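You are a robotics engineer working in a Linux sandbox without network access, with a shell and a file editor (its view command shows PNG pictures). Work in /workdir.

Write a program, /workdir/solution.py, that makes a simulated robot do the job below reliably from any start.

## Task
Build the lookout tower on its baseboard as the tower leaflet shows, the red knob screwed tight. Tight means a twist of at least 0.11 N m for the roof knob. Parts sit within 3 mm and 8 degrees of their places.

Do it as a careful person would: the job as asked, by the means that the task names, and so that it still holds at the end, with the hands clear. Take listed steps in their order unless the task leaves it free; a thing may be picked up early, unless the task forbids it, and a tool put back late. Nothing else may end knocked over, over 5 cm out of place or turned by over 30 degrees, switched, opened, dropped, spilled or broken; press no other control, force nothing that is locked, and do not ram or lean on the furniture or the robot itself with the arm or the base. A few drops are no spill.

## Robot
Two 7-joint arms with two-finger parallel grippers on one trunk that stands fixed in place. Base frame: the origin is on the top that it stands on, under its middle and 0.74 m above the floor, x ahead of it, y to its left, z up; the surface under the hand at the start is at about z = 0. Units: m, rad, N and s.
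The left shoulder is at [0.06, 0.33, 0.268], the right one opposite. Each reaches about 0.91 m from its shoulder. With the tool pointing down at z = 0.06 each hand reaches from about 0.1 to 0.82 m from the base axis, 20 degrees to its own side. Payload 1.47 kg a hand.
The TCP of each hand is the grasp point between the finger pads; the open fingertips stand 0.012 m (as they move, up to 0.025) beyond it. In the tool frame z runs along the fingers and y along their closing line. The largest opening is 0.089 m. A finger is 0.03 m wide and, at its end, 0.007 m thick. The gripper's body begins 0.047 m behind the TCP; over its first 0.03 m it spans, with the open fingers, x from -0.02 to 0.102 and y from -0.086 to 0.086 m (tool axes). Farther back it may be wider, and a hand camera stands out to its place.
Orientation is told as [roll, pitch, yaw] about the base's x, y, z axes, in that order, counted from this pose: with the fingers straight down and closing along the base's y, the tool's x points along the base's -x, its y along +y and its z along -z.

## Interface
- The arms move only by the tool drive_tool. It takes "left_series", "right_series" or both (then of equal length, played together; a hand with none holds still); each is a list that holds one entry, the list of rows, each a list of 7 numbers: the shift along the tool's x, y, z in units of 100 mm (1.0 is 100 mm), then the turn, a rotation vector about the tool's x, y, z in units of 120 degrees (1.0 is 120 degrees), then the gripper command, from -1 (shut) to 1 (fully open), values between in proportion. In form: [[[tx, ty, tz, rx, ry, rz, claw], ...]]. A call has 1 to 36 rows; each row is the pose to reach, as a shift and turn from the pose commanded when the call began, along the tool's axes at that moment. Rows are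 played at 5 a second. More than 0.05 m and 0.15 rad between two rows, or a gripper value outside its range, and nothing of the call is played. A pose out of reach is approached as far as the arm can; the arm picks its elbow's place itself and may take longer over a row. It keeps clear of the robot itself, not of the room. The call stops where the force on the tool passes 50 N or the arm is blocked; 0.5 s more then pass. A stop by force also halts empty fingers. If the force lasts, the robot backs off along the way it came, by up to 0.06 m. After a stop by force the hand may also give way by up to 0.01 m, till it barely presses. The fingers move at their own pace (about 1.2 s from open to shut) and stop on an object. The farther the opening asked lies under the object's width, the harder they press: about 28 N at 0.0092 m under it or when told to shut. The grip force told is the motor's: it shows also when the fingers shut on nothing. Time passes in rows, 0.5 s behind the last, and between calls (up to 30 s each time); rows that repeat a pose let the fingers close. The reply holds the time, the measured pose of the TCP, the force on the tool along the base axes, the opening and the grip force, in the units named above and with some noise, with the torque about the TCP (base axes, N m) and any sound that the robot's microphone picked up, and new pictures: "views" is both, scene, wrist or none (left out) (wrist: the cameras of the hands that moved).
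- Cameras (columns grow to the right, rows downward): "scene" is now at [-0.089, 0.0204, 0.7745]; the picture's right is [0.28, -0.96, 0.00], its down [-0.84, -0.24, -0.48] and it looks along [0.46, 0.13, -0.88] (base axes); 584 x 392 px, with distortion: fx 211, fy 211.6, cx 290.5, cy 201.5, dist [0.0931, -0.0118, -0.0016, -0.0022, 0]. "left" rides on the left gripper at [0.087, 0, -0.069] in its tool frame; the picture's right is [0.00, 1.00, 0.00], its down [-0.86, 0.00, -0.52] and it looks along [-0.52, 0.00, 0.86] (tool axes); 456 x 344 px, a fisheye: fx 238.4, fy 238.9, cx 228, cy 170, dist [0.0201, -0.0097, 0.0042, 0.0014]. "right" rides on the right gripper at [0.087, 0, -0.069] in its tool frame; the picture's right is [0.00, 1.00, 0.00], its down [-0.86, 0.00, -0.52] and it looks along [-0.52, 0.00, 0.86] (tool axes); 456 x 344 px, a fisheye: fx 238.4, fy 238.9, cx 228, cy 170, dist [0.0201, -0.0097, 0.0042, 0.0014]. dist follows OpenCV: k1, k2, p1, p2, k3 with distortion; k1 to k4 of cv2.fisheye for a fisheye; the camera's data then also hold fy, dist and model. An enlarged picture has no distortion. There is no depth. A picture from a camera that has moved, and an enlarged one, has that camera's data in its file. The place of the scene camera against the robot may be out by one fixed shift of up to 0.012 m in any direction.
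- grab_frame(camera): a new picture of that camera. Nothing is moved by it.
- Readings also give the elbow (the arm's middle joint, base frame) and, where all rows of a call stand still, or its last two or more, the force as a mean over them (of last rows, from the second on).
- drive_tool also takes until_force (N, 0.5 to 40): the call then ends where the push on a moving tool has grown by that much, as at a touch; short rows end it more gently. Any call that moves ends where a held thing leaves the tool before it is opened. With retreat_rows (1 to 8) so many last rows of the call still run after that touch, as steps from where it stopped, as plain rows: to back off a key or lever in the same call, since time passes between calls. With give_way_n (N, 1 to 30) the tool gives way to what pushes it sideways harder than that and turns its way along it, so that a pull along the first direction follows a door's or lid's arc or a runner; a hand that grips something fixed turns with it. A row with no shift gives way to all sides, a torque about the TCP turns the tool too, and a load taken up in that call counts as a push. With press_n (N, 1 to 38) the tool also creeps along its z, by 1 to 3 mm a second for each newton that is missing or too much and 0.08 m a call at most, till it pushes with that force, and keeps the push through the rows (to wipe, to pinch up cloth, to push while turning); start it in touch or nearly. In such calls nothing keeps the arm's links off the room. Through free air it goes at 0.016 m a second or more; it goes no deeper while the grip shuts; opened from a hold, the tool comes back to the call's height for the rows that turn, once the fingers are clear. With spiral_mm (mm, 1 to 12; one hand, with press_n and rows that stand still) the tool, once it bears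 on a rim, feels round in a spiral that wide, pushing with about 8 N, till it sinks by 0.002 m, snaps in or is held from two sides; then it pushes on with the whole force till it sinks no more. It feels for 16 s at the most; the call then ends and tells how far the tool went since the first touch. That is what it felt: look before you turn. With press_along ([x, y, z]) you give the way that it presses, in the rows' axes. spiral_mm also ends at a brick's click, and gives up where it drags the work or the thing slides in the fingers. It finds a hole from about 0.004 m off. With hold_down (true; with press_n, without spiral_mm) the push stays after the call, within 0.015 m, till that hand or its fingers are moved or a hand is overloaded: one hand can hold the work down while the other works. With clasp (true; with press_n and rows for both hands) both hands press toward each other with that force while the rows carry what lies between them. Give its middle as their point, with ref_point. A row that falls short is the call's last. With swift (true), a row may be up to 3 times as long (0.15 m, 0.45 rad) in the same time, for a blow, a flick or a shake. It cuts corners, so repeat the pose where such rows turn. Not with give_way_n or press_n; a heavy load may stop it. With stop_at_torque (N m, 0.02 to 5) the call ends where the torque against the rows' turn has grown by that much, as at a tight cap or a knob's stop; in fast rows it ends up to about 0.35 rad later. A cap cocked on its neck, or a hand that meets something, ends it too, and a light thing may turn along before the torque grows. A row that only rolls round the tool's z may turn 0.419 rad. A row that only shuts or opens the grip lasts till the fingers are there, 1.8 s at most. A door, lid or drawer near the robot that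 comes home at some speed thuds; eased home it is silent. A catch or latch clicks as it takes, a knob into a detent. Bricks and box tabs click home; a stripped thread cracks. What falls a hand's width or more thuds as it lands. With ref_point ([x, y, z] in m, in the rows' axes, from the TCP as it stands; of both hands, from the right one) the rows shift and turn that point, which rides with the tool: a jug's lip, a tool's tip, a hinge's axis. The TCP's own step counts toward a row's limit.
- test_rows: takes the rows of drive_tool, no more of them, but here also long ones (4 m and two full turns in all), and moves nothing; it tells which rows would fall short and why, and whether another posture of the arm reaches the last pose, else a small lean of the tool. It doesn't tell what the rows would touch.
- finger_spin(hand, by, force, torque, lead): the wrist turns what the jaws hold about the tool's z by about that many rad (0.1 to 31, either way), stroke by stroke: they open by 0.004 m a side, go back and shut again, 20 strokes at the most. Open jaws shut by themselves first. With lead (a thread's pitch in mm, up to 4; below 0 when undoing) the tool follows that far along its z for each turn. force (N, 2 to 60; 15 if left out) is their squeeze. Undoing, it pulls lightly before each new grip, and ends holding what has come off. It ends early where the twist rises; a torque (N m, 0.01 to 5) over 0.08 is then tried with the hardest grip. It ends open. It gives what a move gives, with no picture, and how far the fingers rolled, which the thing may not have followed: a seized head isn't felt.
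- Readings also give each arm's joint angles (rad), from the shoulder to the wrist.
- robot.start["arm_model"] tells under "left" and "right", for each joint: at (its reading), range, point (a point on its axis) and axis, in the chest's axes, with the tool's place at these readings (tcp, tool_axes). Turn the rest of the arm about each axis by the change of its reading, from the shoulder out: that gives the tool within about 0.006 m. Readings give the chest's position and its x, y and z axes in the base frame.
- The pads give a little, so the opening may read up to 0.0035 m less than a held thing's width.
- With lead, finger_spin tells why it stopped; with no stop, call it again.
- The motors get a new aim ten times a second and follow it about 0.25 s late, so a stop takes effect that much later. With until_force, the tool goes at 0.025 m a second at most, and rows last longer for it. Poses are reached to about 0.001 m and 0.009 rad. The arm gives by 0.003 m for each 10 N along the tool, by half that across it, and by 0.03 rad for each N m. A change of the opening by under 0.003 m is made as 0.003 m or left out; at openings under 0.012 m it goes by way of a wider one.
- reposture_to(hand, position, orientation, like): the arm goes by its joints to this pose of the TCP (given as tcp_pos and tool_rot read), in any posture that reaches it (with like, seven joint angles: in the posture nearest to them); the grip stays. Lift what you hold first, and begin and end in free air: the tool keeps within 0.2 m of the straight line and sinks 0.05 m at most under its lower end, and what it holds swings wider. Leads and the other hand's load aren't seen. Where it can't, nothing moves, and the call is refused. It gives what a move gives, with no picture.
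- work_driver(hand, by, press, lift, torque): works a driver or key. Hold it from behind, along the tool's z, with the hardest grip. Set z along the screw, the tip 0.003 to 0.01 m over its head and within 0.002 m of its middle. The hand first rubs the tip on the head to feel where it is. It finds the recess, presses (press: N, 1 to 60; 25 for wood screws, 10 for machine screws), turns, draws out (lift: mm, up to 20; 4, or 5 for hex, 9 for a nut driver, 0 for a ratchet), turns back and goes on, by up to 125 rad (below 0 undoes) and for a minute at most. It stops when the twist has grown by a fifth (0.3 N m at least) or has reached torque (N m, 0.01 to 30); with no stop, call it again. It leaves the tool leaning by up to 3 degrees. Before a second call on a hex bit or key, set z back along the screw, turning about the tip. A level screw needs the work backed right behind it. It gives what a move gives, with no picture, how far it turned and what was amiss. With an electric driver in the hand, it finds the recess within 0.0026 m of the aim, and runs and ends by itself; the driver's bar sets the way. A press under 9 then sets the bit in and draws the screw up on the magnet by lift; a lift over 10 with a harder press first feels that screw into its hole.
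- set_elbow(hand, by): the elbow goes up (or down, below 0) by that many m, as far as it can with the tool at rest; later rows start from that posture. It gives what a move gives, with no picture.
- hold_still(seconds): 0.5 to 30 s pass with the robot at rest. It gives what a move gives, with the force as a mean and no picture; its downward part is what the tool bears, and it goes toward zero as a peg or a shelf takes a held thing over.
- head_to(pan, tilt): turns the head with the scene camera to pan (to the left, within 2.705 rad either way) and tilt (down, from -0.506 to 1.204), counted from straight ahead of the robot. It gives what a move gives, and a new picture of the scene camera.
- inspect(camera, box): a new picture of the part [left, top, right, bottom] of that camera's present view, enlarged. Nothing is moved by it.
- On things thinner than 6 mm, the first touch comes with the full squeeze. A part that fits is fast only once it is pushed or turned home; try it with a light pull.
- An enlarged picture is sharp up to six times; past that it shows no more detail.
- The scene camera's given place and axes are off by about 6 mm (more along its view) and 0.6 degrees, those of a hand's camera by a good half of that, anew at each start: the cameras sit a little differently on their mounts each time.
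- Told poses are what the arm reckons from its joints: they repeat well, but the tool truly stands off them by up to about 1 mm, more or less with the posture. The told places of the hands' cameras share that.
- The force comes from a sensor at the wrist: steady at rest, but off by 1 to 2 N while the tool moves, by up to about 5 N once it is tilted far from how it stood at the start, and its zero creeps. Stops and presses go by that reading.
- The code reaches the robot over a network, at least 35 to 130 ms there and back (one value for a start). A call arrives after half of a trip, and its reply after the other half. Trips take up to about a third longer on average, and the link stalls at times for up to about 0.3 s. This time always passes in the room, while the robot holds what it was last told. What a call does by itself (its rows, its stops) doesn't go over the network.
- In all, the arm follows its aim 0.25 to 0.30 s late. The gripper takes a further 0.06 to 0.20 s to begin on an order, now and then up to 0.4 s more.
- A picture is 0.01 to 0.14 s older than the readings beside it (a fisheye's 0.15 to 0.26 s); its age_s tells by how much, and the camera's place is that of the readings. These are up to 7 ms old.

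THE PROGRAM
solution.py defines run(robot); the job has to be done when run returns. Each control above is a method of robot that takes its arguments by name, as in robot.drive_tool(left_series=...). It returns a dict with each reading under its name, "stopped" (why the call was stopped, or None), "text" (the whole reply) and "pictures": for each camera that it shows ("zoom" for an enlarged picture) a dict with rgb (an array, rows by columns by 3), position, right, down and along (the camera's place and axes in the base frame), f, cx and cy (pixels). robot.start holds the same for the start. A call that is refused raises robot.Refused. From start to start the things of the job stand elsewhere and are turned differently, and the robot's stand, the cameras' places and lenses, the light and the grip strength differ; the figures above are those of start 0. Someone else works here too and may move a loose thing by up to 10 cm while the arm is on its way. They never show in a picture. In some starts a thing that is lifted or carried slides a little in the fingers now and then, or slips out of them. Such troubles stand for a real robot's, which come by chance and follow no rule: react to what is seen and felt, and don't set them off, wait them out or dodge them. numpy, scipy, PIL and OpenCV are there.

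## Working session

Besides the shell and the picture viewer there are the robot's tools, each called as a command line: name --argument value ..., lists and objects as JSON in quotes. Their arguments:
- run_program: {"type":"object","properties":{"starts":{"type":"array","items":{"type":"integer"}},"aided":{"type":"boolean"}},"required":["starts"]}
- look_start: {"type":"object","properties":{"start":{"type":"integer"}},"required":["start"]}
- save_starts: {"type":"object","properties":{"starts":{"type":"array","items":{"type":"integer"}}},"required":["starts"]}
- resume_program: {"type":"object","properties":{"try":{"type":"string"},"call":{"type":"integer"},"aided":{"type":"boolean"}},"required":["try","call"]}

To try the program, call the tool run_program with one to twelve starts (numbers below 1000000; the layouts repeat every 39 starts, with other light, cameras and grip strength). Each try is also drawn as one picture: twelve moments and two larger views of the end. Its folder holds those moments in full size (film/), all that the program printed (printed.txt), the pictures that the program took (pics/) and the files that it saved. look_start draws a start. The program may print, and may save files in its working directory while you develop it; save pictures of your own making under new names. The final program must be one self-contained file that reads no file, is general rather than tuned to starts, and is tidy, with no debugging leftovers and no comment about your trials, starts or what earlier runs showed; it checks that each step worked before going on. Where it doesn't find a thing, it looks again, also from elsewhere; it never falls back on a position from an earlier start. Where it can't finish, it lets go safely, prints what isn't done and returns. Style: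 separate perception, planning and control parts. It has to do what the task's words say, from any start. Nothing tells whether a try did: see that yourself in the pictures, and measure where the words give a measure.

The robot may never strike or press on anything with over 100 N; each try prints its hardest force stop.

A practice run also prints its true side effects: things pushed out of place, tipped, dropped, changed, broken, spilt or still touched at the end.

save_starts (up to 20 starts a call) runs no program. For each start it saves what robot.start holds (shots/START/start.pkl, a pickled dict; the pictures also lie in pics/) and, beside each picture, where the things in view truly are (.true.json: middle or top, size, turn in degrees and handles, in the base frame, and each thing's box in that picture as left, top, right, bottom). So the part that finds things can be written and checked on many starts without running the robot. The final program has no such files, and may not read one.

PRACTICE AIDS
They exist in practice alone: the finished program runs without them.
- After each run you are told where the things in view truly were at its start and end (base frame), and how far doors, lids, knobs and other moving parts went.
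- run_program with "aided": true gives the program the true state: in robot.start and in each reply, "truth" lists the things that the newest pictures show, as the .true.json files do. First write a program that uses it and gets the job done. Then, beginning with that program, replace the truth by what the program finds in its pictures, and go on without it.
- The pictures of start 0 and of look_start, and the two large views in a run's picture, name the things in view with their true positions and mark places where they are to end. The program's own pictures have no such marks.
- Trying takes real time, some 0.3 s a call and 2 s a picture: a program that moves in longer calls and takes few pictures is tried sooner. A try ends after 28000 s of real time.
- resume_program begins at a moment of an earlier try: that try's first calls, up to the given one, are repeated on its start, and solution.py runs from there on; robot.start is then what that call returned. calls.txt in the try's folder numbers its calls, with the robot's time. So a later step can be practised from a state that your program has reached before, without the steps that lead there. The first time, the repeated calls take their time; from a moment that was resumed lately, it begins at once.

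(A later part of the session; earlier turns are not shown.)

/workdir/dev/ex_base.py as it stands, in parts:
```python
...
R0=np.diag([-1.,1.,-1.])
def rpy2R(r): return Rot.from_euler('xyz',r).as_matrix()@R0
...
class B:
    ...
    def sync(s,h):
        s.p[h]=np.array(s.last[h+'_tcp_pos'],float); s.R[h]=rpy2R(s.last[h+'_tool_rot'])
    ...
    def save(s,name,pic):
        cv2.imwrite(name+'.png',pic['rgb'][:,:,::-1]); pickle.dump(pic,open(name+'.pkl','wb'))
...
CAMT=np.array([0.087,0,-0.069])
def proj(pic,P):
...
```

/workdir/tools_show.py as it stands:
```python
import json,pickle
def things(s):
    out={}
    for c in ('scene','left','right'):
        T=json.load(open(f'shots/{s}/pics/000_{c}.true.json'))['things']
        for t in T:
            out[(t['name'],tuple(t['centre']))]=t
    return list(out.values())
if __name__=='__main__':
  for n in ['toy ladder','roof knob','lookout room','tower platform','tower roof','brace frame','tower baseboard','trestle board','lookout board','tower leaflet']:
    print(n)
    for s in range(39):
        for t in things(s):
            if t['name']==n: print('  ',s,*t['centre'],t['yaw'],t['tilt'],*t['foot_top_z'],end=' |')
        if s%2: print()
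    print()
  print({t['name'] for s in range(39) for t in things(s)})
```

run_program --starts '[0]'

```text
start 0: the program ran to its end; ended at 51 s after 72 calls; force stops 0; side effects: none; picture: runs/004_start0/film.png
truly, at the start (base frame, m): tower baseboard middle [0.347, 0.149, 0.018], turned 90.0 degrees; tower leg middle [0.239, 0.595, 0.067], turned -99.0 degrees; tower leg middle [0.229, 0.534, 0.067], turned -99.0 degrees; tower leg middle [0.22, 0.473, 0.067], turned -99.0 degrees; tower leg middle [0.211, 0.412, 0.067], turned -99.0 degrees; brace frame middle [0.371, 0.532, 0.022], turned -99.0 degrees; tower platform middle [0.181, -0.165, 0.061], turned -178.0 degrees; lookout room middle [0.309, -0.27, 0.031], turned 26.0 degrees; tower roof middle [0.408, -0.113, 0.027], turned -15.0 degrees; toy ladder middle [0.5, 0.423, 0.051], turned -98.0 degrees; roof knob middle [0.231, -0.266, 0.021], turned 78.0 degrees; tower leaflet middle [0.604, -0.075, 0.133], turned -90.0 degrees; lookout board middle [0.32, -0.181, 0.005], turned -76.0 degrees; trestle board middle [0.314, 0.49, 0.009], turned -99.0 degrees
truly, at the end (base frame, m): tower baseboard middle [0.347, 0.149, 0.018], turned 90.0 degrees; tower leg middle [0.239, 0.595, 0.067], turned -99.0 degrees; tower leg middle [0.229, 0.534, 0.067], turned -99.0 degrees; tower leg middle [0.22, 0.473, 0.067], turned -99.0 degrees; tower leg middle [0.211, 0.412, 0.067], turned -99.0 degrees; brace frame middle [0.371, 0.532, 0.022], turned -99.0 degrees; tower platform middle [0.181, -0.165, 0.061], turned -178.0 degrees; lookout room middle [0.309, -0.27, 0.031], turned 26.0 degrees; tower roof middle [0.408, -0.113, 0.027], turned -15.0 degrees; toy ladder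 middle [0.5, 0.423, 0.051], turned -98.0 degrees; roof knob middle [0.231, -0.266, 0.021], turned 78.0 degrees; steamer leaflet middle [0.604, 0.385, 0.133], turned -90.0 degrees; lookout board middle [0.32, -0.181, 0.005], turned -76.0 degrees; long notched log middle [0.372, -0.549, 0.145], turned -91.0 degrees; long notched log middle [0.407, -0.55, 0.145], turned -91.0 degrees; trestle board middle [0.314, 0.49, 0.009], turned -99.0 degrees
truly, parts that move: mitre lock knob turns from 0 (shut) to 120 (open) degrees: -0 at the start, -0 to -0 on the way, -0 at the end
```

```bash
cd /workdir; cat > dev/mont.py <<'E'
import sys
from PIL import Image, ImageDraw
def mont(files,cols,out='/tmp/m.png',rot=False,size=None):
    ims=[Image.open(f).convert('RGB') for f in files]
    if rot: ims=[i.rotate(180) for i in ims]
    if size: ims=[i.resize((int(i.width*size/max(i.size)),int(i.height*size/max(i.size)))) for i in ims]
    w=max(i.width for i in ims);h=max(i.height for i in ims)
    W=Image.new('RGB',(w*cols,h*((len(ims)+cols-1)//cols)))
    for k,i in enumerate(ims):
        ImageDraw.Draw(i).text((2,2),'/'.join(files[k].split('/')[-2:])[-40:],fill=(255,255,0))
        W.paste(i,(w*(k%cols),h*(k//cols)))
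    W.save(out)
if __name__=='__main__':
    a=sys.argv[1:]; rot='-r' in a; a=[x for x in a if x!='-r']
    size=None
    if '-s' in a: i=a.index('-s'); size=int(a[i+1]); del a[i:i+2]
    mont(a[2:],int(a[1]),a[0],rot,size)
E
cd runs/004_start0; python3 ../../dev/mont.py /tmp/m.png 4 -r lfa{0,1,2,3}.png lfb{0,1,2,3}.png; python3 ../../dev/mont.py /tmp/m2.png 4 -r plat?.png room?.png knob?.png roof?.png base?.png leg?.png frame?.png lad?.png
```

```text
(no output)
```

View /tmp/m.png

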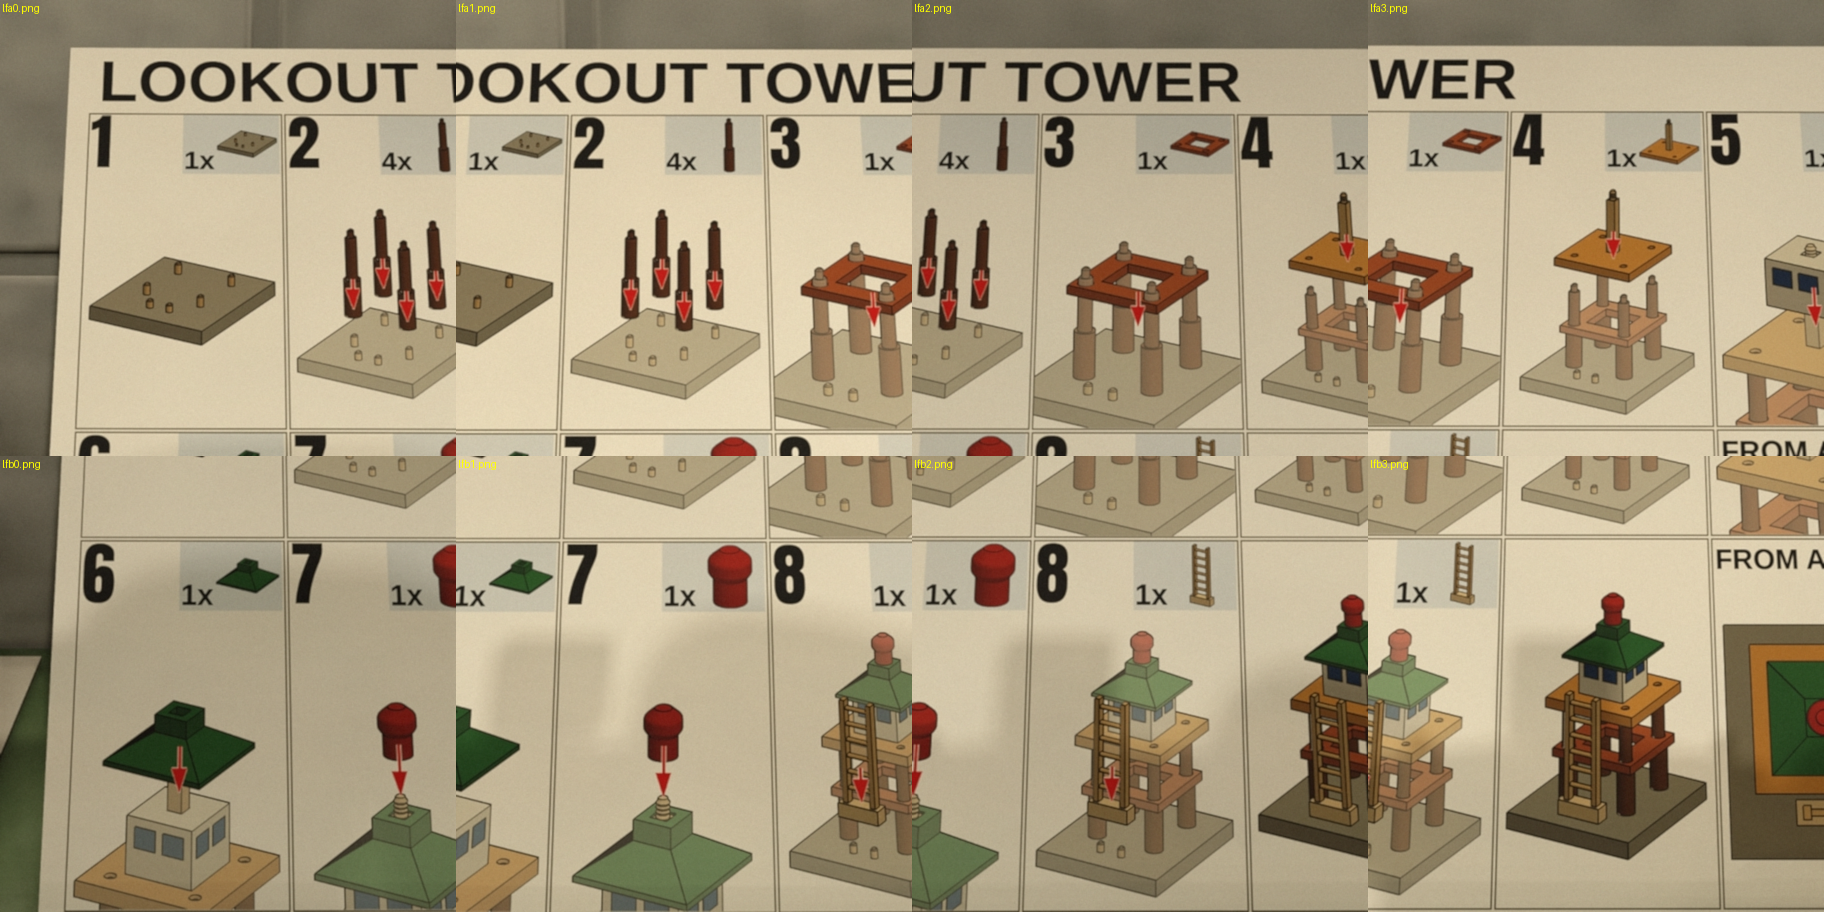

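View /tmp/m2.png

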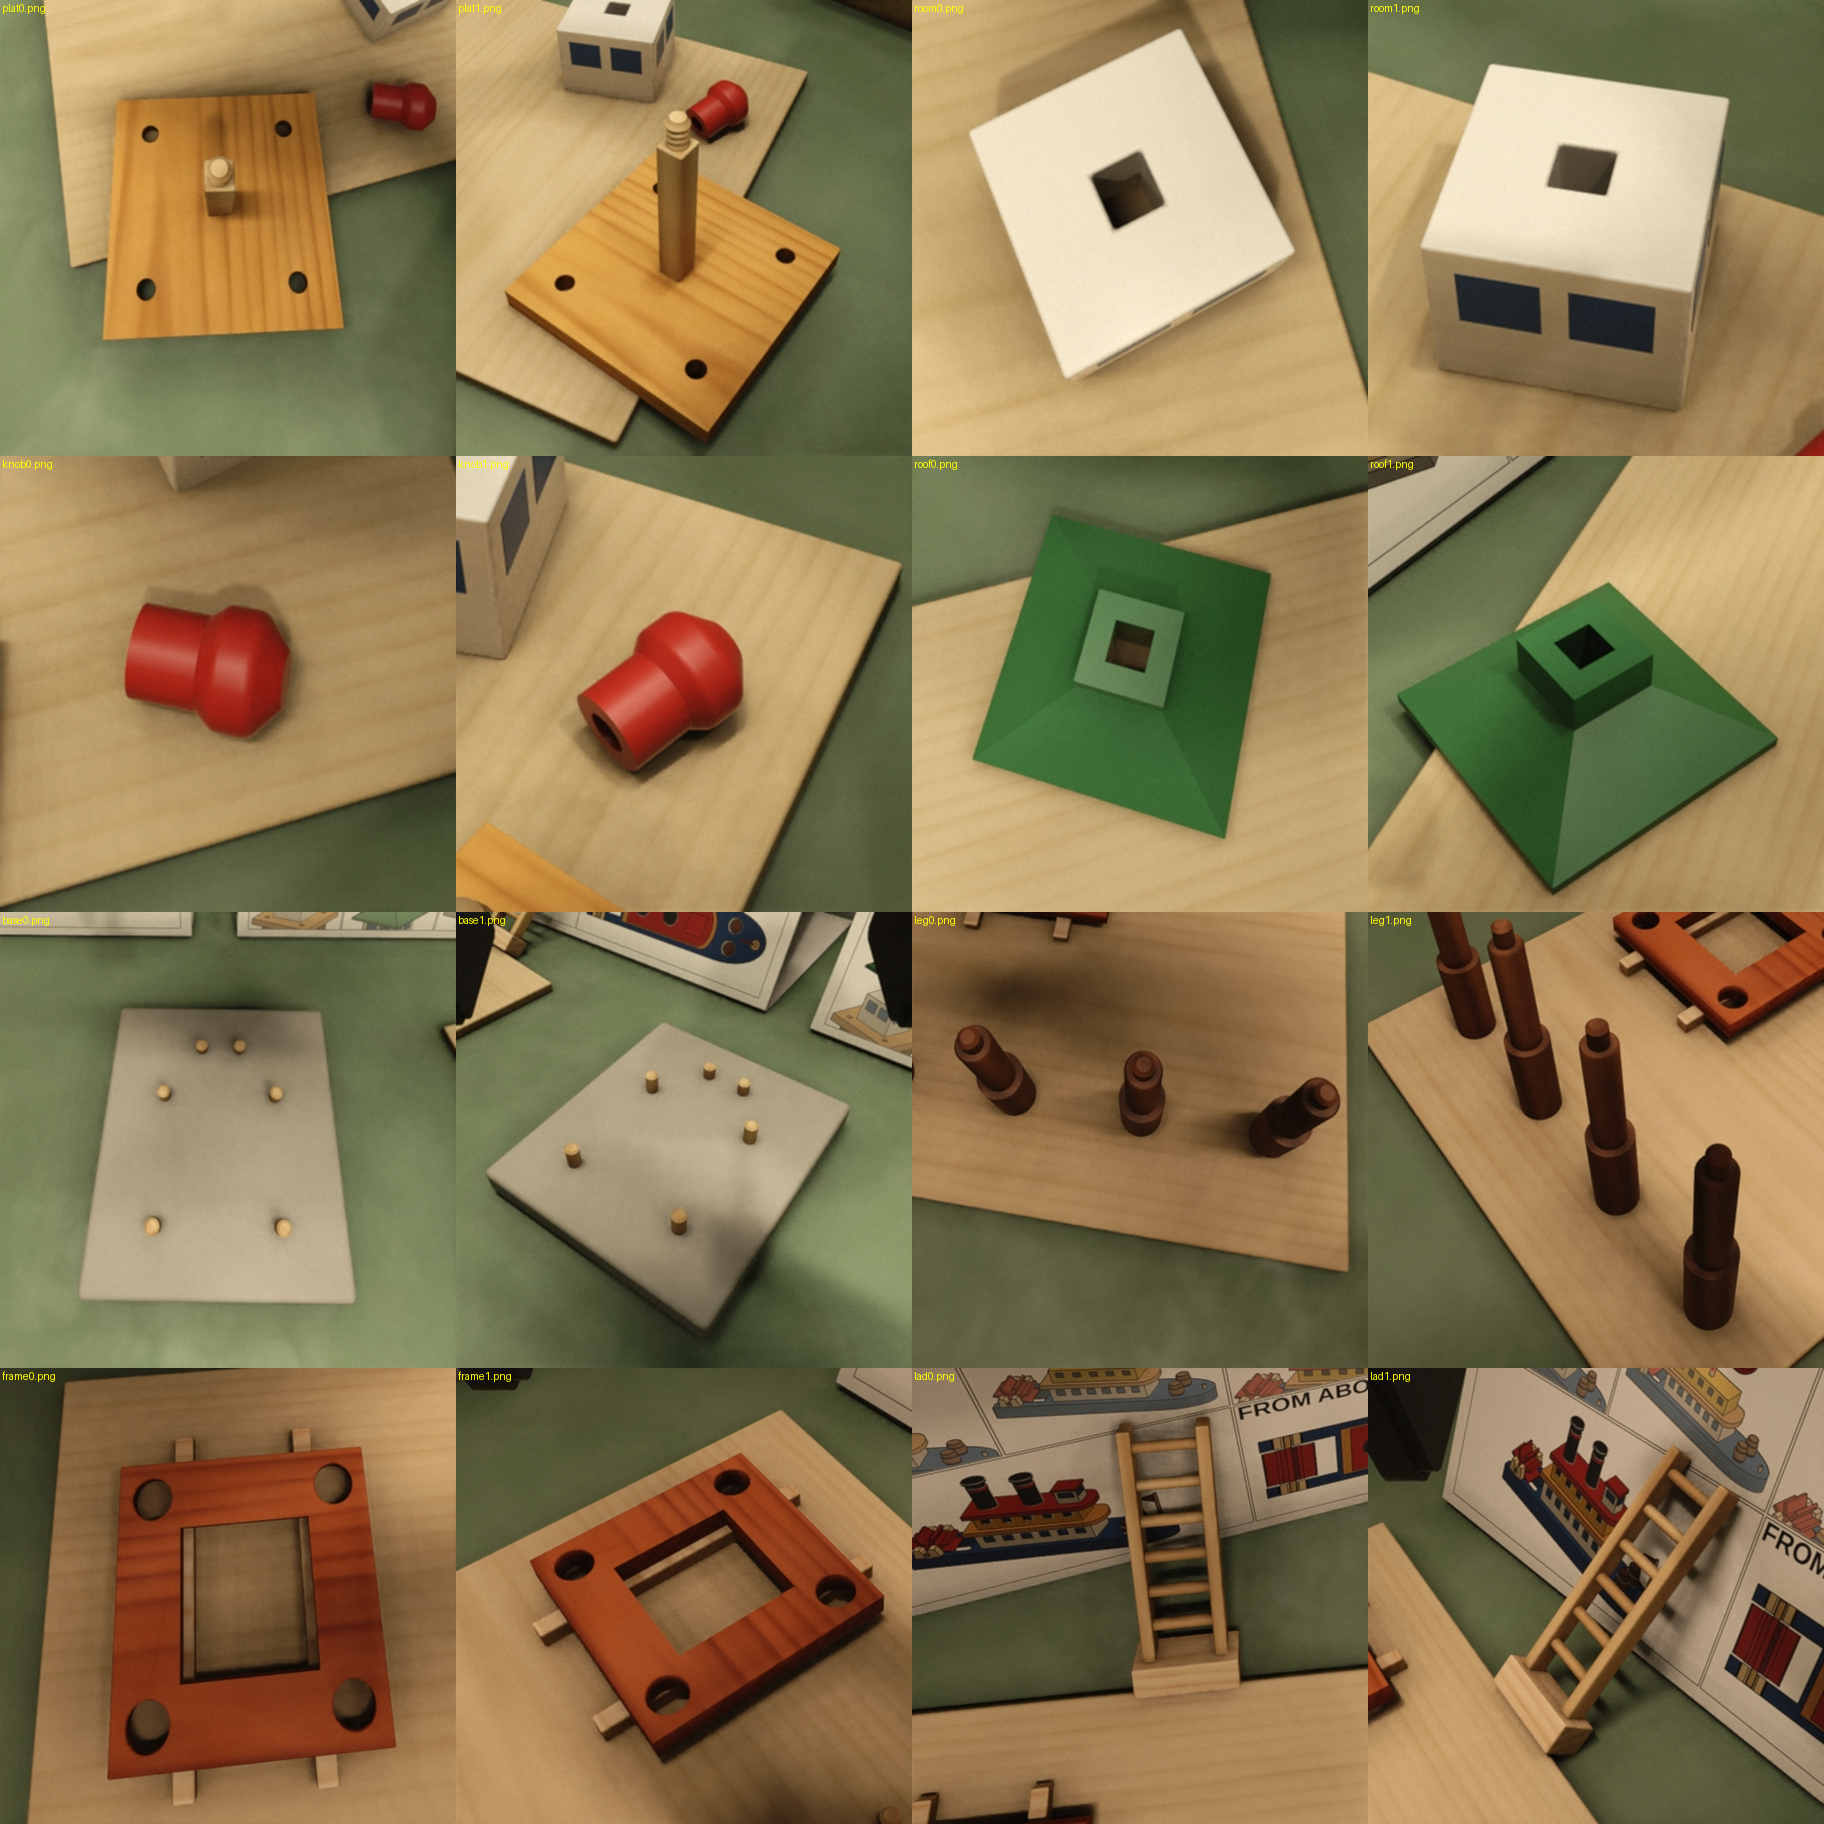

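```bash
cd /workdir/dev && cat >> ex_base.py <<'E'
SH={'left':np.array([0.06,0.33]),'right':np.array([0.06,-0.33])}
def wrap(a): return (a+np.pi)%(2*np.pi)-np.pi
def Rz(a): return Rot.from_rotvec([0,0,a]).as_matrix()
def decomp(h,p,R):
    w=p-R[:,2]*0.247
    d=w[:2]-SH[h]; az=np.arctan2(d[1],d[0])
    z=R[:,2]; ax=np.cross([0,0,-1.],z); s=np.linalg.norm(ax)
    tv=ax/s*np.arctan2(s,-z[2]) if s>1e-9 else np.zeros(3)
    Q=Rot.from_rotvec(-tv).as_matrix()@R@R0
    yaw=np.arctan2(Q[1,0],Q[0,0])
    d=p[:2]-SH[h]
    return np.r_[np.arctan2(d[1],d[0]),np.hypot(*d),p[2],wrap(yaw-az+np.pi)+az,tv[:2]]
def comp(h,c):
    p=np.r_[SH[h]+c[1]*np.array([np.cos(c[0]),np.sin(c[0])]),c[2]]
    return p,Rot.from_rotvec([c[4],c[5],0]).as_matrix()@Rz(c[3]-np.pi)@R0
def play(s,h,P,g=None,**kw):
    g=s.g[h] if g is None else g
    while P:
        c,P=P[:20],P[20:]
        rows=[list(s.R[h].T@(q-s.p[h])*10)+list(Rot.from_matrix(s.R[h].T@Q).as_rotvec()/np.radians(120))+[float(g)] for q,Q in c]
        s.last=s.r.drive_tool(**{h+'_series':[[[float(x) for x in r] for r in rows]]},**kw)
        s.g[h]=g
        if s.last['stopped']:
            print('STOP',s.last['stopped']); s.sync(h); return s.last
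        s.p[h],s.R[h]=c[-1]
    return s.last
def go(s,h,p,R):
    a,b=decomp(h,s.p[h],s.R[h]),decomp(h,np.array(p,float),R)
    n=1
    while True:
        P=[comp(h,a+(b-a)*i/n) for i in range(n+1)]
        if all(np.linalg.norm(P[i][0]-P[i+1][0])<0.045 and Rot.from_matrix(P[i][1].T@P[i+1][1]).magnitude()<0.145 for i in range(n)): break
        n+=1
    r=play(s,h,P[1:]+P[-1:])
    e=np.array(r[h+'_tcp_pos'])-p
    print('go',h,np.round(p,3),'err',np.round(e*1000,1),np.round(Rot.from_matrix(R.T@rpy2R(r[h+'_tool_rot'])).magnitude(),3),r[h+'_joint angles'])
    if np.linalg.norm(e)>0.004: print(r['text'].split('\n')[:2])
    return r
def look(b,h,P,psi,elev,dist,rad,name,ang=0.5):
    """camera at distance dist from P, elev rad off vertical, on the side psi (0=outer side)"""
    d=np.array(P[:2])-SH[h]; yaw=np.arctan2(d[1],d[0])+psi-np.pi
    R=rpy2R([0,-(elev-ang),yaw]); d=R@np.array([-np.sin(ang),0,np.cos(ang)])
    cam=np.array(P)-d*dist
    go(b,h,cam-R@CAMT,R)
    pic=b.r.grab_frame(camera=h); 
    tool=(np.array(pic[h+'_tcp_pos']),rpy2R(pic[h+'_tool_rot'])); q=pic[h+'_joint angles']
    pic=pic['pictures'][h]; pic['tool']=tool; b.save(name+'_w',pic)
    u=proj(pic,P)[0]; d=np.linalg.norm(np.array(P)-pic['position']); r=max(38,pic['f']*rad/d)
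    z=b.r.inspect(camera=h,box=[int(x) for x in [max(0,u[0]-r),max(0,u[1]-r),min(456,u[0]+r),min(344,u[1]+r)]])['pictures']['zoom']
    z['tool']=tool; z['q']=q; z['hand']=h; b.save(name,z)
def true(robot,name,k=0):
    return [t for t in robot.start['truth'] if t['name']==name][k]
E
cat > ex3.py <<'E'
def run(robot):
    b=B(robot)
    print(robot.start['truth'][0])
    V=[(0,0.1),(-1.2,0.45),(1.2,0.45),(-2.3,0.7),(2.3,0.7),(2.0,0.15),(-2.0,0.15)]
    go(b,'left',[0.2,0.6,0.3],rpy2R([0,0,0]))
    for n,rad,dist in [('tower baseboard',0.115,0.30),('tower platform',0.09,0.33),('lookout room',0.05,0.30),('tower roof',0.065,0.30),('roof knob',0.03,0.30)]:
        P=true(robot,n)['centre']
        for i,(psi,el) in enumerate(sorted(V)):
            if psi==0 and P[0]>0.36: psi=0.6
            look(b,'right',P,psi,el,dist+0.05*el,rad,n.split()[1]+f'_R{i}')
    go(b,'right',[0.25,-0.45,0.3],rpy2R([0,0,-1.5]))
    for n,k,rad,dist in [('tower baseboard',0,0.115,0.30),('tower leg',1,0.075,0.30),('brace frame',0,0.075,0.33),('toy ladder',0,0.08,0.30)]:
        P=true(robot,n,k)['centre']
        for i,(psi,el) in enumerate(sorted(V)):
            if psi==0 and P[0]>0.36: psi=0.6
            look(b,'left',P,psi,el,dist+0.07*el,rad,n.split()[1]+f'_L{i}')
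E
cat ex_base.py ex3.py > ../solution.py
```

```text
(no output)
```

run_program --starts '[8]' --aided true

```text
start 8: the program crashed; ended at 17 s after 5 calls; force stops 1, the hardest at 50 N; side effects: none; picture: runs/005_start8/film.png
truly, at the start (base frame, m): tower baseboard middle [0.279, 0.056, 0.018], turned -61.0 degrees; tower leg middle [0.227, 0.479, 0.067], turned -102.0 degrees; tower leg middle [0.213, 0.419, 0.067], turned -102.0 degrees; tower leg middle [0.2, 0.358, 0.067], turned -102.0 degrees; tower leg middle [0.187, 0.297, 0.067], turned -102.0 degrees; brace frame middle [0.354, 0.407, 0.022], turned -102.0 degrees; tower platform middle [0.211, -0.15, 0.061], turned 74.0 degrees; lookout room middle [0.394, -0.281, 0.031], turned -47.0 degrees; tower roof middle [0.433, -0.177, 0.027], turned 179.0 degrees; toy ladder middle [0.427, 0.382, 0.077], turned 93.0 degrees; roof knob middle [0.288, -0.398, 0.021], turned 31.0 degrees; tower leaflet middle [0.604, -0.175, 0.133], turned -90.0 degrees; lookout board middle [0.335, -0.279, 0.005], turned -96.0 degrees; steamer leaflet middle [0.604, 0.285, 0.133], turned -90.0 degrees; trestle board middle [0.295, 0.369, 0.009], turned -102.0 degrees
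truly, at the end (base frame, m): tower baseboard middle [0.279, 0.056, 0.018], turned -61.0 degrees; tower leg middle [0.227, 0.479, 0.067], turned -102.0 degrees; tower leg middle [0.213, 0.419, 0.067], turned -102.0 degrees; tower leg middle [0.2, 0.358, 0.067], turned -102.0 degrees; tower leg middle [0.187, 0.297, 0.067], turned -102.0 degrees; brace frame middle [0.354, 0.407, 0.022], turned -102.0 degrees; tower platform middle [0.211, -0.15, 0.061], turned 74.0 degrees; lookout room middle [0.394, -0.281, 0.031], turned -47.0 degrees; tower roof middle [0.433, -0.177, 0.027], turned 179.0 degrees; toy ladder middle [0.427, 0.382, 0.077], turned 93.0 degrees; roof knob middle [0.288, -0.398, 0.021], turned 31.0 degrees; lookout board middle [0.335, -0.279, 0.005], turned -96.0 degrees; tower leaflet middle [0.604, -0.175, 0.133], turned -90.0 degrees; trestle board middle [0.295, 0.369, 0.009], turned -102.0 degrees
{'name': 'tower baseboard', 'centre': [0.279, 0.056, 0.018], 'size': [0.15, 0.17, 0.035], 'yaw': -61.0, 'tilt': 0, 'foot_top_z': [0.0, 0.035]}
STOP stopped in row 18 (left hand): the force on the tool passed its limit at 50 N (the readings are from after the stop); the commanded pose is now the measured one
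go left [0.2 0.6 0.3] err [ 84.6 -43.3  -0.6] 1.12 [-0.621, -0.583, -0.054, 2.374, -0.173, 1.325, 1.401]
['t: 8.8', 'left_tcp_pos: [0.2846, 0.5567, 0.2994]']
go right [ 0.316 -0.055  0.224] err [0.4 0.  0.5] 0.007 [0.855, -0.374, -0.122, 2.449, 0.173, 0.99, 1.892]
Traceback (most recent call last):
  File "solution.py", line 124, in run
    look(b,'right',P,psi,el,dist+0.05*el,rad,n.split()[1]+f'_R{i}')
    ~~~~^^^^^^^^^^^^^^^^^^^^^^^^^^^^^^^^^^^^^^^^^^^^^^^^^^^^^^^^^^^
  File "solution.py", line 108, in look
    tool=(np.array(pic[h+'_tcp_pos']),rpy2R(pic[h+'_tool_rot'])); q=pic[h+'_joint angles']
                   ~~~^^^^^^^^^^^^^^
KeyError: 'right_tcp_pos'
```

```bash
cd /workdir/runs; cat $(ls -d 0* | tail -1)/printed.txt | cut -c1-150 | head -70
```

```text
{'name': 'tower baseboard', 'centre': [0.279, 0.056, 0.018], 'size': [0.15, 0.17, 0.035], 'yaw': -61.0, 'tilt': 0, 'foot_top_z': [0.0, 0.035]}
STOP stopped in row 18 (left hand): the force on the tool passed its limit at 50 N (the readings are from after the stop); the commanded pose is now t
go left [0.2 0.6 0.3] err [ 84.6 -43.3  -0.6] 1.12 [-0.621, -0.583, -0.054, 2.374, -0.173, 1.325, 1.401]
['t: 8.8', 'left_tcp_pos: [0.2846, 0.5567, 0.2994]']
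go right [ 0.316 -0.055  0.224] err [0.4 0.  0.5] 0.007 [0.855, -0.374, -0.122, 2.449, 0.173, 0.99, 1.892]
Traceback (most recent call last):
  File "solution.py", line 124, in run
    look(b,'right',P,psi,el,dist+0.05*el,rad,n.split()[1]+f'_R{i}')
    ~~~~^^^^^^^^^^^^^^^^^^^^^^^^^^^^^^^^^^^^^^^^^^^^^^^^^^^^^^^^^^^
  File "solution.py", line 108, in look
    tool=(np.array(pic[h+'_tcp_pos']),rpy2R(pic[h+'_tool_rot'])); q=pic[h+'_joint angles']
                   ~~~^^^^^^^^^^^^^^
KeyError: 'right_tcp_pos'
```

```bash
cd /workdir/runs/005_start8; python3 -c "
from PIL import Image
i=Image.open('film.png'); print(i.size)"
```

```text
(1280, 1000)
```

View /workdir/runs/005_start8/film.png

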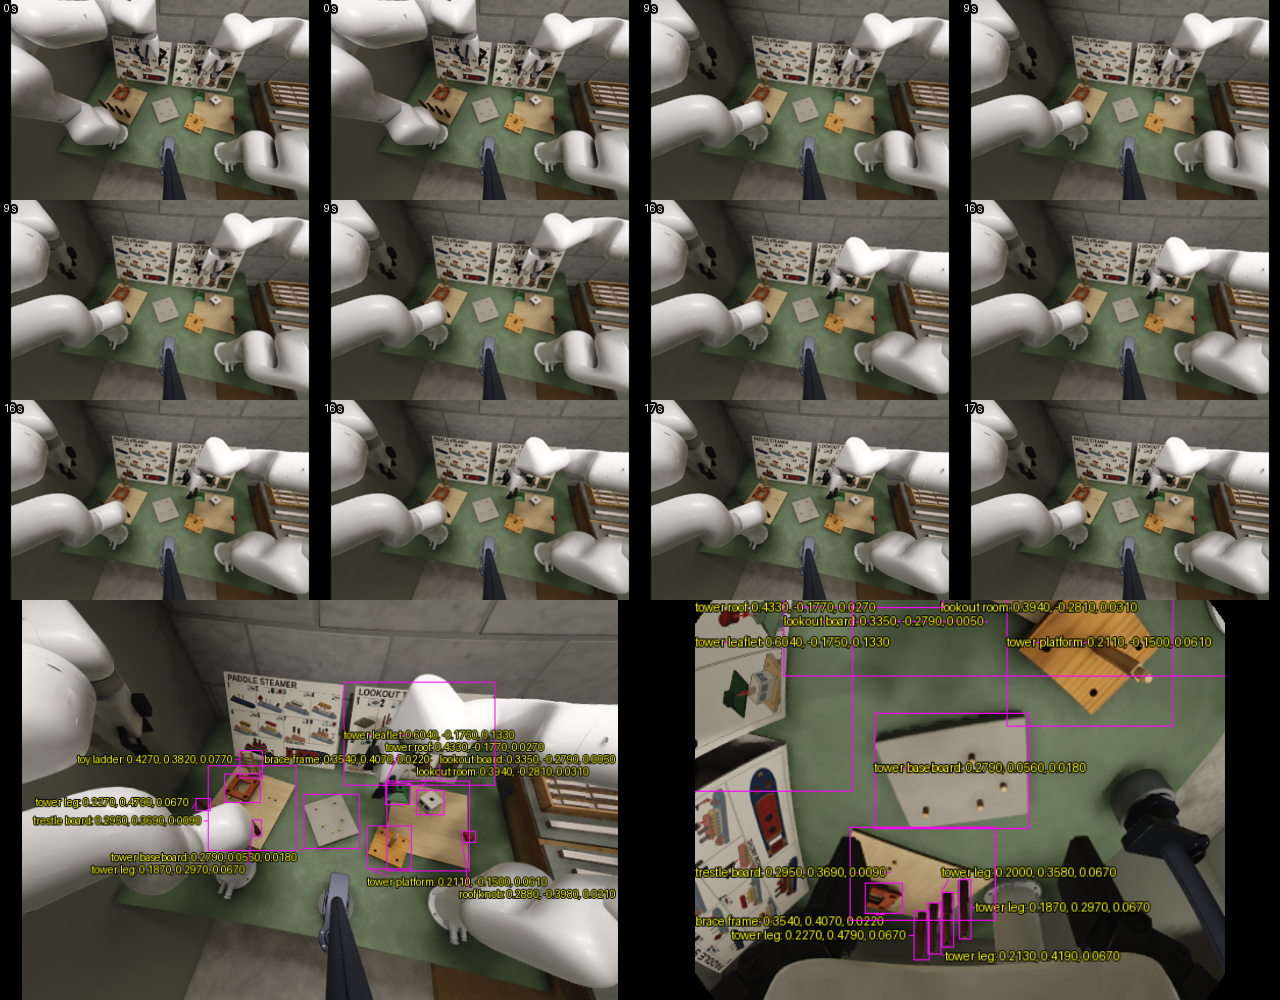

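```bash
cd /workdir/dev && cat > top.py <<'E'
import pickle,sys
exec(open('ex_base.py').read())
sys.path.insert(0,'/workdir')
out=[]
for s in [0,2,8,20,30,14]:
    pic=pickle.load(open(f'../shots/{s}/start.pkl','rb'))['pictures']['scene']
    X,Y=np.meshgrid(np.arange(0.85,-0.3,-0.003),np.arange(0.9,-0.9,-0.003),indexing='ij')
    u=proj(pic,np.stack([X.ravel(),Y.ravel(),0*X.ravel()],1)).reshape(X.shape+(2,)).astype(np.float32)
    im=cv2.remap(pic['rgb'],u[...,0],u[...,1],cv2.INTER_LINEAR)
    for y in np.arange(-0.8,0.9,0.2): 
        c=int((0.9-y)/0.003); cv2.line(im,(c,0),(c,12),(255,255,0)); cv2.putText(im,f'{y:.1f}',(c-10,24),0,0.35,(255,255,0))
    for x in np.arange(-0.2,0.9,0.2): 
        c=int((0.85-x)/0.003); cv2.line(im,(0,c),(12,c),(255,255,0)); cv2.putText(im,f'{x:.1f}',(14,c+3),0,0.35,(255,255,0))
    out.append(im)
cv2.imwrite('/tmp/m.png',np.vstack([np.hstack(out[:3]),np.hstack(out[3:])])[:,:,::-1])
E
python3 top.py; cd ..; python3 -c "
from tools_show import things
for s in range(39):
    T=things(s); print(s,[t['centre'][1] for t in T if t['name']=='steamer leaflet'],max(t['centre'][1] for t in T if t['name']=='tower leg'),[t['centre'][1] for t in T if t['name']=='long notched log'][:1],end=' | ')
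"
```

```text
0 [] 0.595 [] | 1 [0.285] 0.46 [] | 2 [0.185] 0.381 [-0.75] | 3 [0.285] 0.508 [] | 4 [0.285] 0.48 [] | 5 [0.185] 0.384 [] | 6 [0.285] 0.448 [] | 7 [0.385] 0.564 [] | 8 [0.285] 0.479 [] | 9 [0.185] 0.387 [] | 10 [] 0.571 [] | 11 [0.185] 0.383 [-0.75] | 12 [0.285] 0.485 [] | 13 [0.335] 0.532 [] | 14 [0.285] 0.51 [-0.65] | 15 [0.185] 0.375 [] | 16 [0.185] 0.338 [-0.749] | 17 [0.185] 0.381 [] | 18 [] 0.529 [] | 19 [0.285] 0.474 [-0.65] | 20 [0.335] 0.512 [] | 21 [0.385] 0.539 [] | 22 [0.285] 0.477 [] | 23 [] 0.611 [] | 24 [0.285] 0.474 [] | 25 [] 0.585 [] | 26 [0.335] 0.559 [] | 27 [0.285] 0.439 [] | 28 [] 0.503 [] | 29 [0.385] 0.539 [] | 30 [] 0.402 [-0.749] | 31 [] 0.395 [-0.749] | 32 [0.285] 0.489 [] | 33 [] 0.566 [] | 34 [] 0.602 [] | 35 [0.285] 0.477 [] | 36 [0.285] 0.483 [] | 37 [0.285] 0.444 [] | 38 [0.335] 0.529 [] | 
```

View /tmp/m.png

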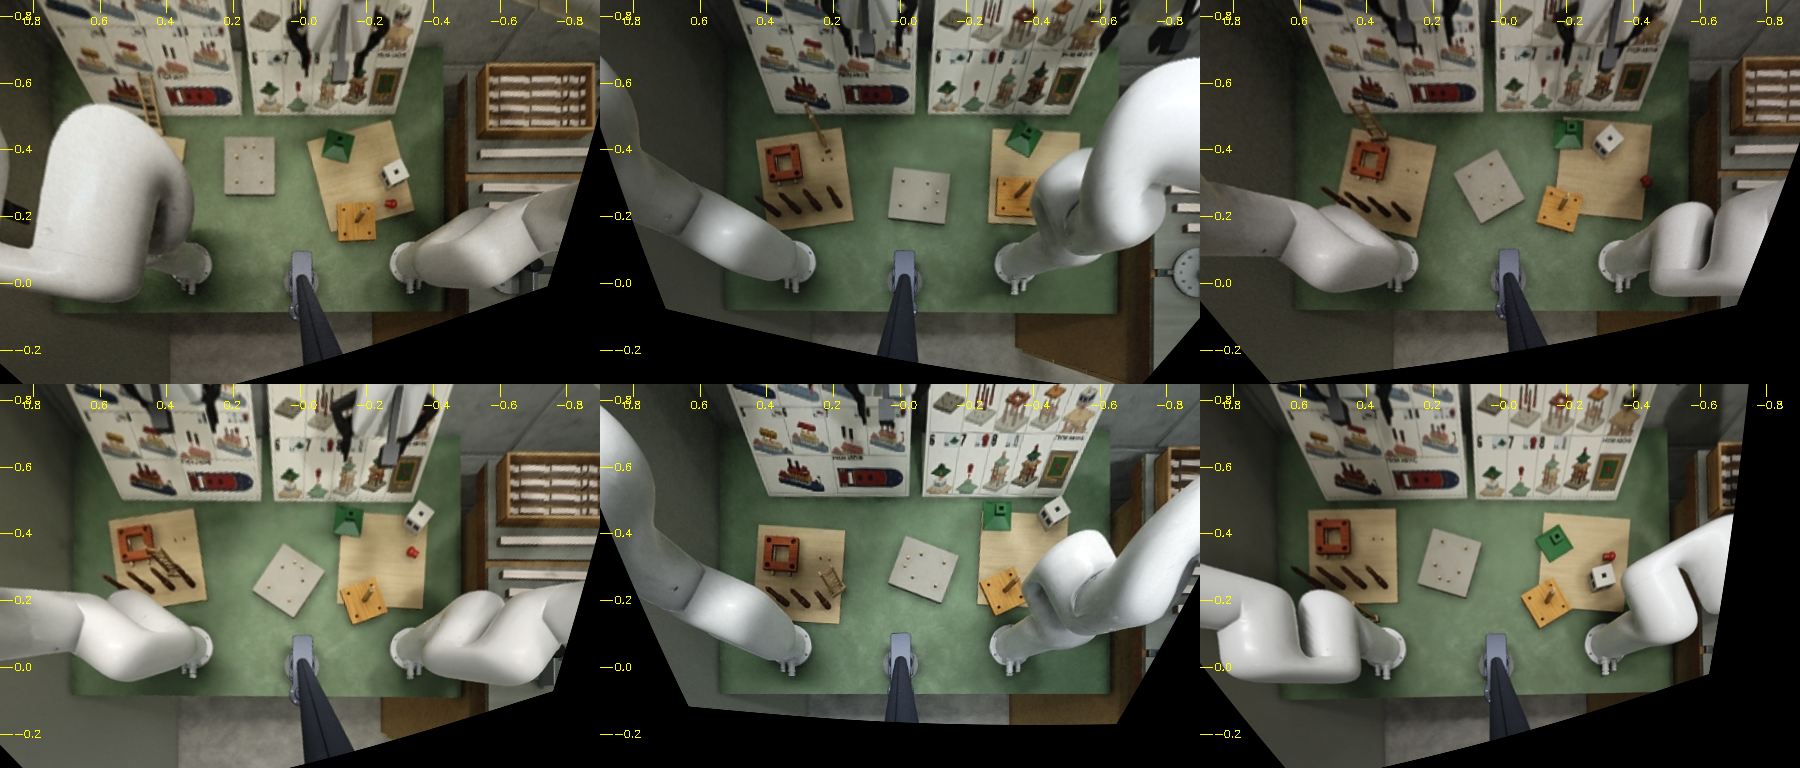

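```bash
cd /workdir/dev && python3 - <<'E'
s=open('ex_base.py').read()
s=s.replace("""    go(b,h,cam-R@CAMT,R)
    pic=b.r.grab_frame(camera=h); 
    tool=(np.array(pic[h+'_tcp_pos']),rpy2R(pic[h+'_tool_rot'])); q=pic[h+'_joint angles']
""","""    t=cam-R@CAMT; pts=np.array([cam,t,t-R[:,2]*0.25])
    rad_=np.linalg.norm((t-R[:,2]*0.247)[:2]-SH[h])
    if pts[:,1].max()>WALL-0.11 or pts[:,0].max()>0.58 or rad_<0.17 or (t[0]>0.46 and t[2]<0.3): print('skip',name); return
    r=go(b,h,t,R); r=b.r.hold_still(seconds=0.5)
    pic=b.r.grab_frame(camera=h); 
    tool=(np.array(r[h+'_tcp_pos']),rpy2R(r[h+'_tool_rot'])); q=r[h+'_joint angles']
""")
s+="WALL=0.70\n"
open('ex_base.py','w').write(s)
s=open('ex3.py').read()
s=s.replace("go(b,'left',[0.2,0.6,0.3],rpy2R([0,0,0]))","go(b,'left',[0.35,0.45,0.33],rpy2R([0,0,-0.3]))").replace("0.30)","0.33)").replace("go(b,'right',[0.25,-0.45,0.3]","go(b,'right',[0.33,-0.40,0.33]")
open('ex3.py','w').write(s)
E
cat ex_base.py ex3.py > ../solution.py
```

```text
(no output)
```

run_program --starts '[38]' --aided true

```text
start 38: the program ran to its end; ended at 260 s after 222 calls; force stops 0; side effects: none; picture: runs/006_start38/film.png
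truly, at the start (base frame, m): tower baseboard middle [0.317, 0.087, 0.018], turned -86.0 degrees; tower leg middle [0.188, 0.529, 0.067], turned -83.0 degrees; tower leg middle [0.195, 0.467, 0.067], turned -83.0 degrees; tower leg middle [0.202, 0.405, 0.067], turned -83.0 degrees; tower leg middle [0.21, 0.344, 0.067], turned -83.0 degrees; brace frame middle [0.332, 0.502, 0.022], turned -83.0 degrees; tower platform middle [0.261, -0.095, 0.061], turned 20.0 degrees; lookout room middle [0.428, -0.187, 0.031], turned 122.0 degrees; tower roof middle [0.426, -0.076, 0.027], turned 93.0 degrees; toy ladder middle [0.349, 0.339, 0.077], turned 28.0 degrees; roof knob middle [0.223, -0.287, 0.021], turned 52.0 degrees; steamer leaflet middle [0.604, 0.335, 0.133], turned -90.0 degrees; tower leaflet middle [0.604, -0.125, 0.133], turned -90.0 degrees; lookout board middle [0.334, -0.192, 0.005], turned -95.0 degrees; trestle board middle [0.288, 0.447, 0.009], turned -83.0 degrees
truly, at the end (base frame, m): tower baseboard middle [0.317, 0.087, 0.018], turned -86.0 degrees; tower leg middle [0.188, 0.529, 0.067], turned -83.0 degrees; tower leg middle [0.195, 0.467, 0.067], turned -83.0 degrees; tower leg middle [0.202, 0.405, 0.067], turned -83.0 degrees; tower leg middle [0.21, 0.344, 0.067], turned -83.0 degrees; brace frame middle [0.332, 0.502, 0.022], turned -83.0 degrees; tower platform middle [0.261, -0.095, 0.061], turned 20.0 degrees; lookout room middle [0.428, -0.187, 0.031], turned 122.0 degrees; tower roof middle [0.426, -0.076, 0.027], turned 93.0 degrees; toy ladder middle [0.349, 0.339, 0.077], turned 28.0 degrees; roof knob middle [0.223, -0.287, 0.021], turned 52.0 degrees; long notched log middle [0.372, -0.599, 0.145], turned -91.0 degrees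; long notched log middle [0.407, -0.6, 0.145], turned -91.0 degrees; long notched log middle [0.442, -0.6, 0.145], turned -90.0 degrees; log tray middle [0.425, -0.62, 0.148], turned -90.0 degrees; long notched log middle [0.477, -0.601, 0.145], turned -90.0 degrees
truly, parts that move: mitre lock knob turns from 0 (shut) to 120 (open) degrees: 0 at the start, 0 to 0 on the way, 0 at the end
09  0.26 ] err [ 0.6  0.2 -0.1] 0.006 [1.656, -0.468, -0.944, 2.21, -0.058, 1.358, -1.946]
go left [0.289 0.019 0.27 ] err [ 0.6 -0.3 -0.4] 0.004 [1.473, -0.37, -0.492, 2.25, -0.14, 1.196, -0.897]
go left [0.303 0.1   0.256] err [ 0.3  0.1 -0.4] 0.005 [1.025, -0.846, -0.244, 2.759, -0.283, 0.826, 0.222]
go left [0.384 0.119 0.27 ] err [ 0.5  0.1 -0.5] 0.005 [0.771, -0.328, -0.154, 2.255, -0.096, 1.189, 1.107]
go left [0.315 0.08  0.26 ] err [ 0.4  0.1 -0.5] 0.002 [0.726, -0.25, 0.211, 2.201, -0.241, 1.391, 2.238]
go left [0.321 0.232 0.258] err [-0.1  0.3 -0.8] 0.004 [0.59, -0.791, -0.307, 2.609, -0.028, 1.229, 1.913]
skip leg_L0
STOP stopped in row 19 (left hand): the arm was blocked (forearm on something outside); the commanded pose is now the measured one
go left [0.192 0.474 0.309] err [ 28.7 -14.9  -7.2] 0.359 [0.822, -1.726, -0.66, 2.421, -0.599, 2.035, -0.41]
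['t: 191.5', 'left_tcp_pos: [0.2211, 0.4588, 0.3018]']
go left [0.263 0.438 0.319] err [-0.1  0.1 -0.5] 0.008 [0.817, -1.335, -0.588, 2.416, -0.616, 1.895, 0.01]
skip leg_L3
skip leg_L4
go left [0.202 0.465 0.309] err [ 0.3 -0.2 -0. ] 0.005 [-0.246, -0.813, -0.122, 2.447, -0.304, 1.778, 2.454]
skip leg_L6
go left [0.308 0.359 0.262] err [-0.3  0.5  0.1] 0.004 [1.218, -1.239, -0.667, 2.553, -0.787, 1.838, -0.904]
skip frame_L1
go left [0.391 0.458 0.274] err [-0.4  1.1 -0.8] 0.009 [1.038, -1.061, -0.96, 2.264, -0.778, 1.597, -0.274]
go left [0.315 0.492 0.26 ] err [-0.3 -0.2 -0.2] 0.006 [0.403, -1.314, -0.66, 2.747, -0.908, 1.332, 0.759]
skip frame_L4
go left [0.338 0.498 0.264] err [-0.1  0.3 -0.2] 0.007 [0.194, -0.394, -0.463, 2.269, -0.417, 1.501, 2.442]
go left [0.192 0.542 0.262] err [-0.8 -0.6 -0.5] 0.001 [-0.168, -1.197, -0.679, 2.616, -0.485, 1.473, 2.372]
go left [0.256 0.228 0.317] err [1.3 0.1 0.3] 0.007 [1.806, -1.206, -0.517, 2.436, -0.648, 1.96, -0.845]
go left [0.352 0.346 0.319] err [ 0.2  1.  -0.3] 0.004 [1.607, -1.553, -0.801, 2.15, -0.709, 2.014, -0.998]
go left [0.378 0.271 0.329] err [0.5 0.4 0.7] 0.003 [1.592, -1.101, -0.798, 2.196, -0.707, 1.765, -0.215]
go left [0.329 0.338 0.315] err [0.3 0.3 0.1] 0.005 [0.995, -1.377, -0.487, 2.639, -0.771, 1.538, 0.764]
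go left [0.374 0.409 0.329] err [0.  0.3 0.1] 0.007 [0.827, -0.805, -0.688, 2.227, -0.524, 1.588, 1.538]
go left [0.352 0.333 0.319] err [ 0.1  0.  -0.1] 0.004 [0.675, -0.508, -0.346, 2.211, -0.396, 1.682, 2.436]
go left [0.249 0.444 0.317] err [-0.2 -0.  -0. ] 0.007 [0.377, -1.269, -0.565, 2.492, -0.415, 1.674, 2.396]
```

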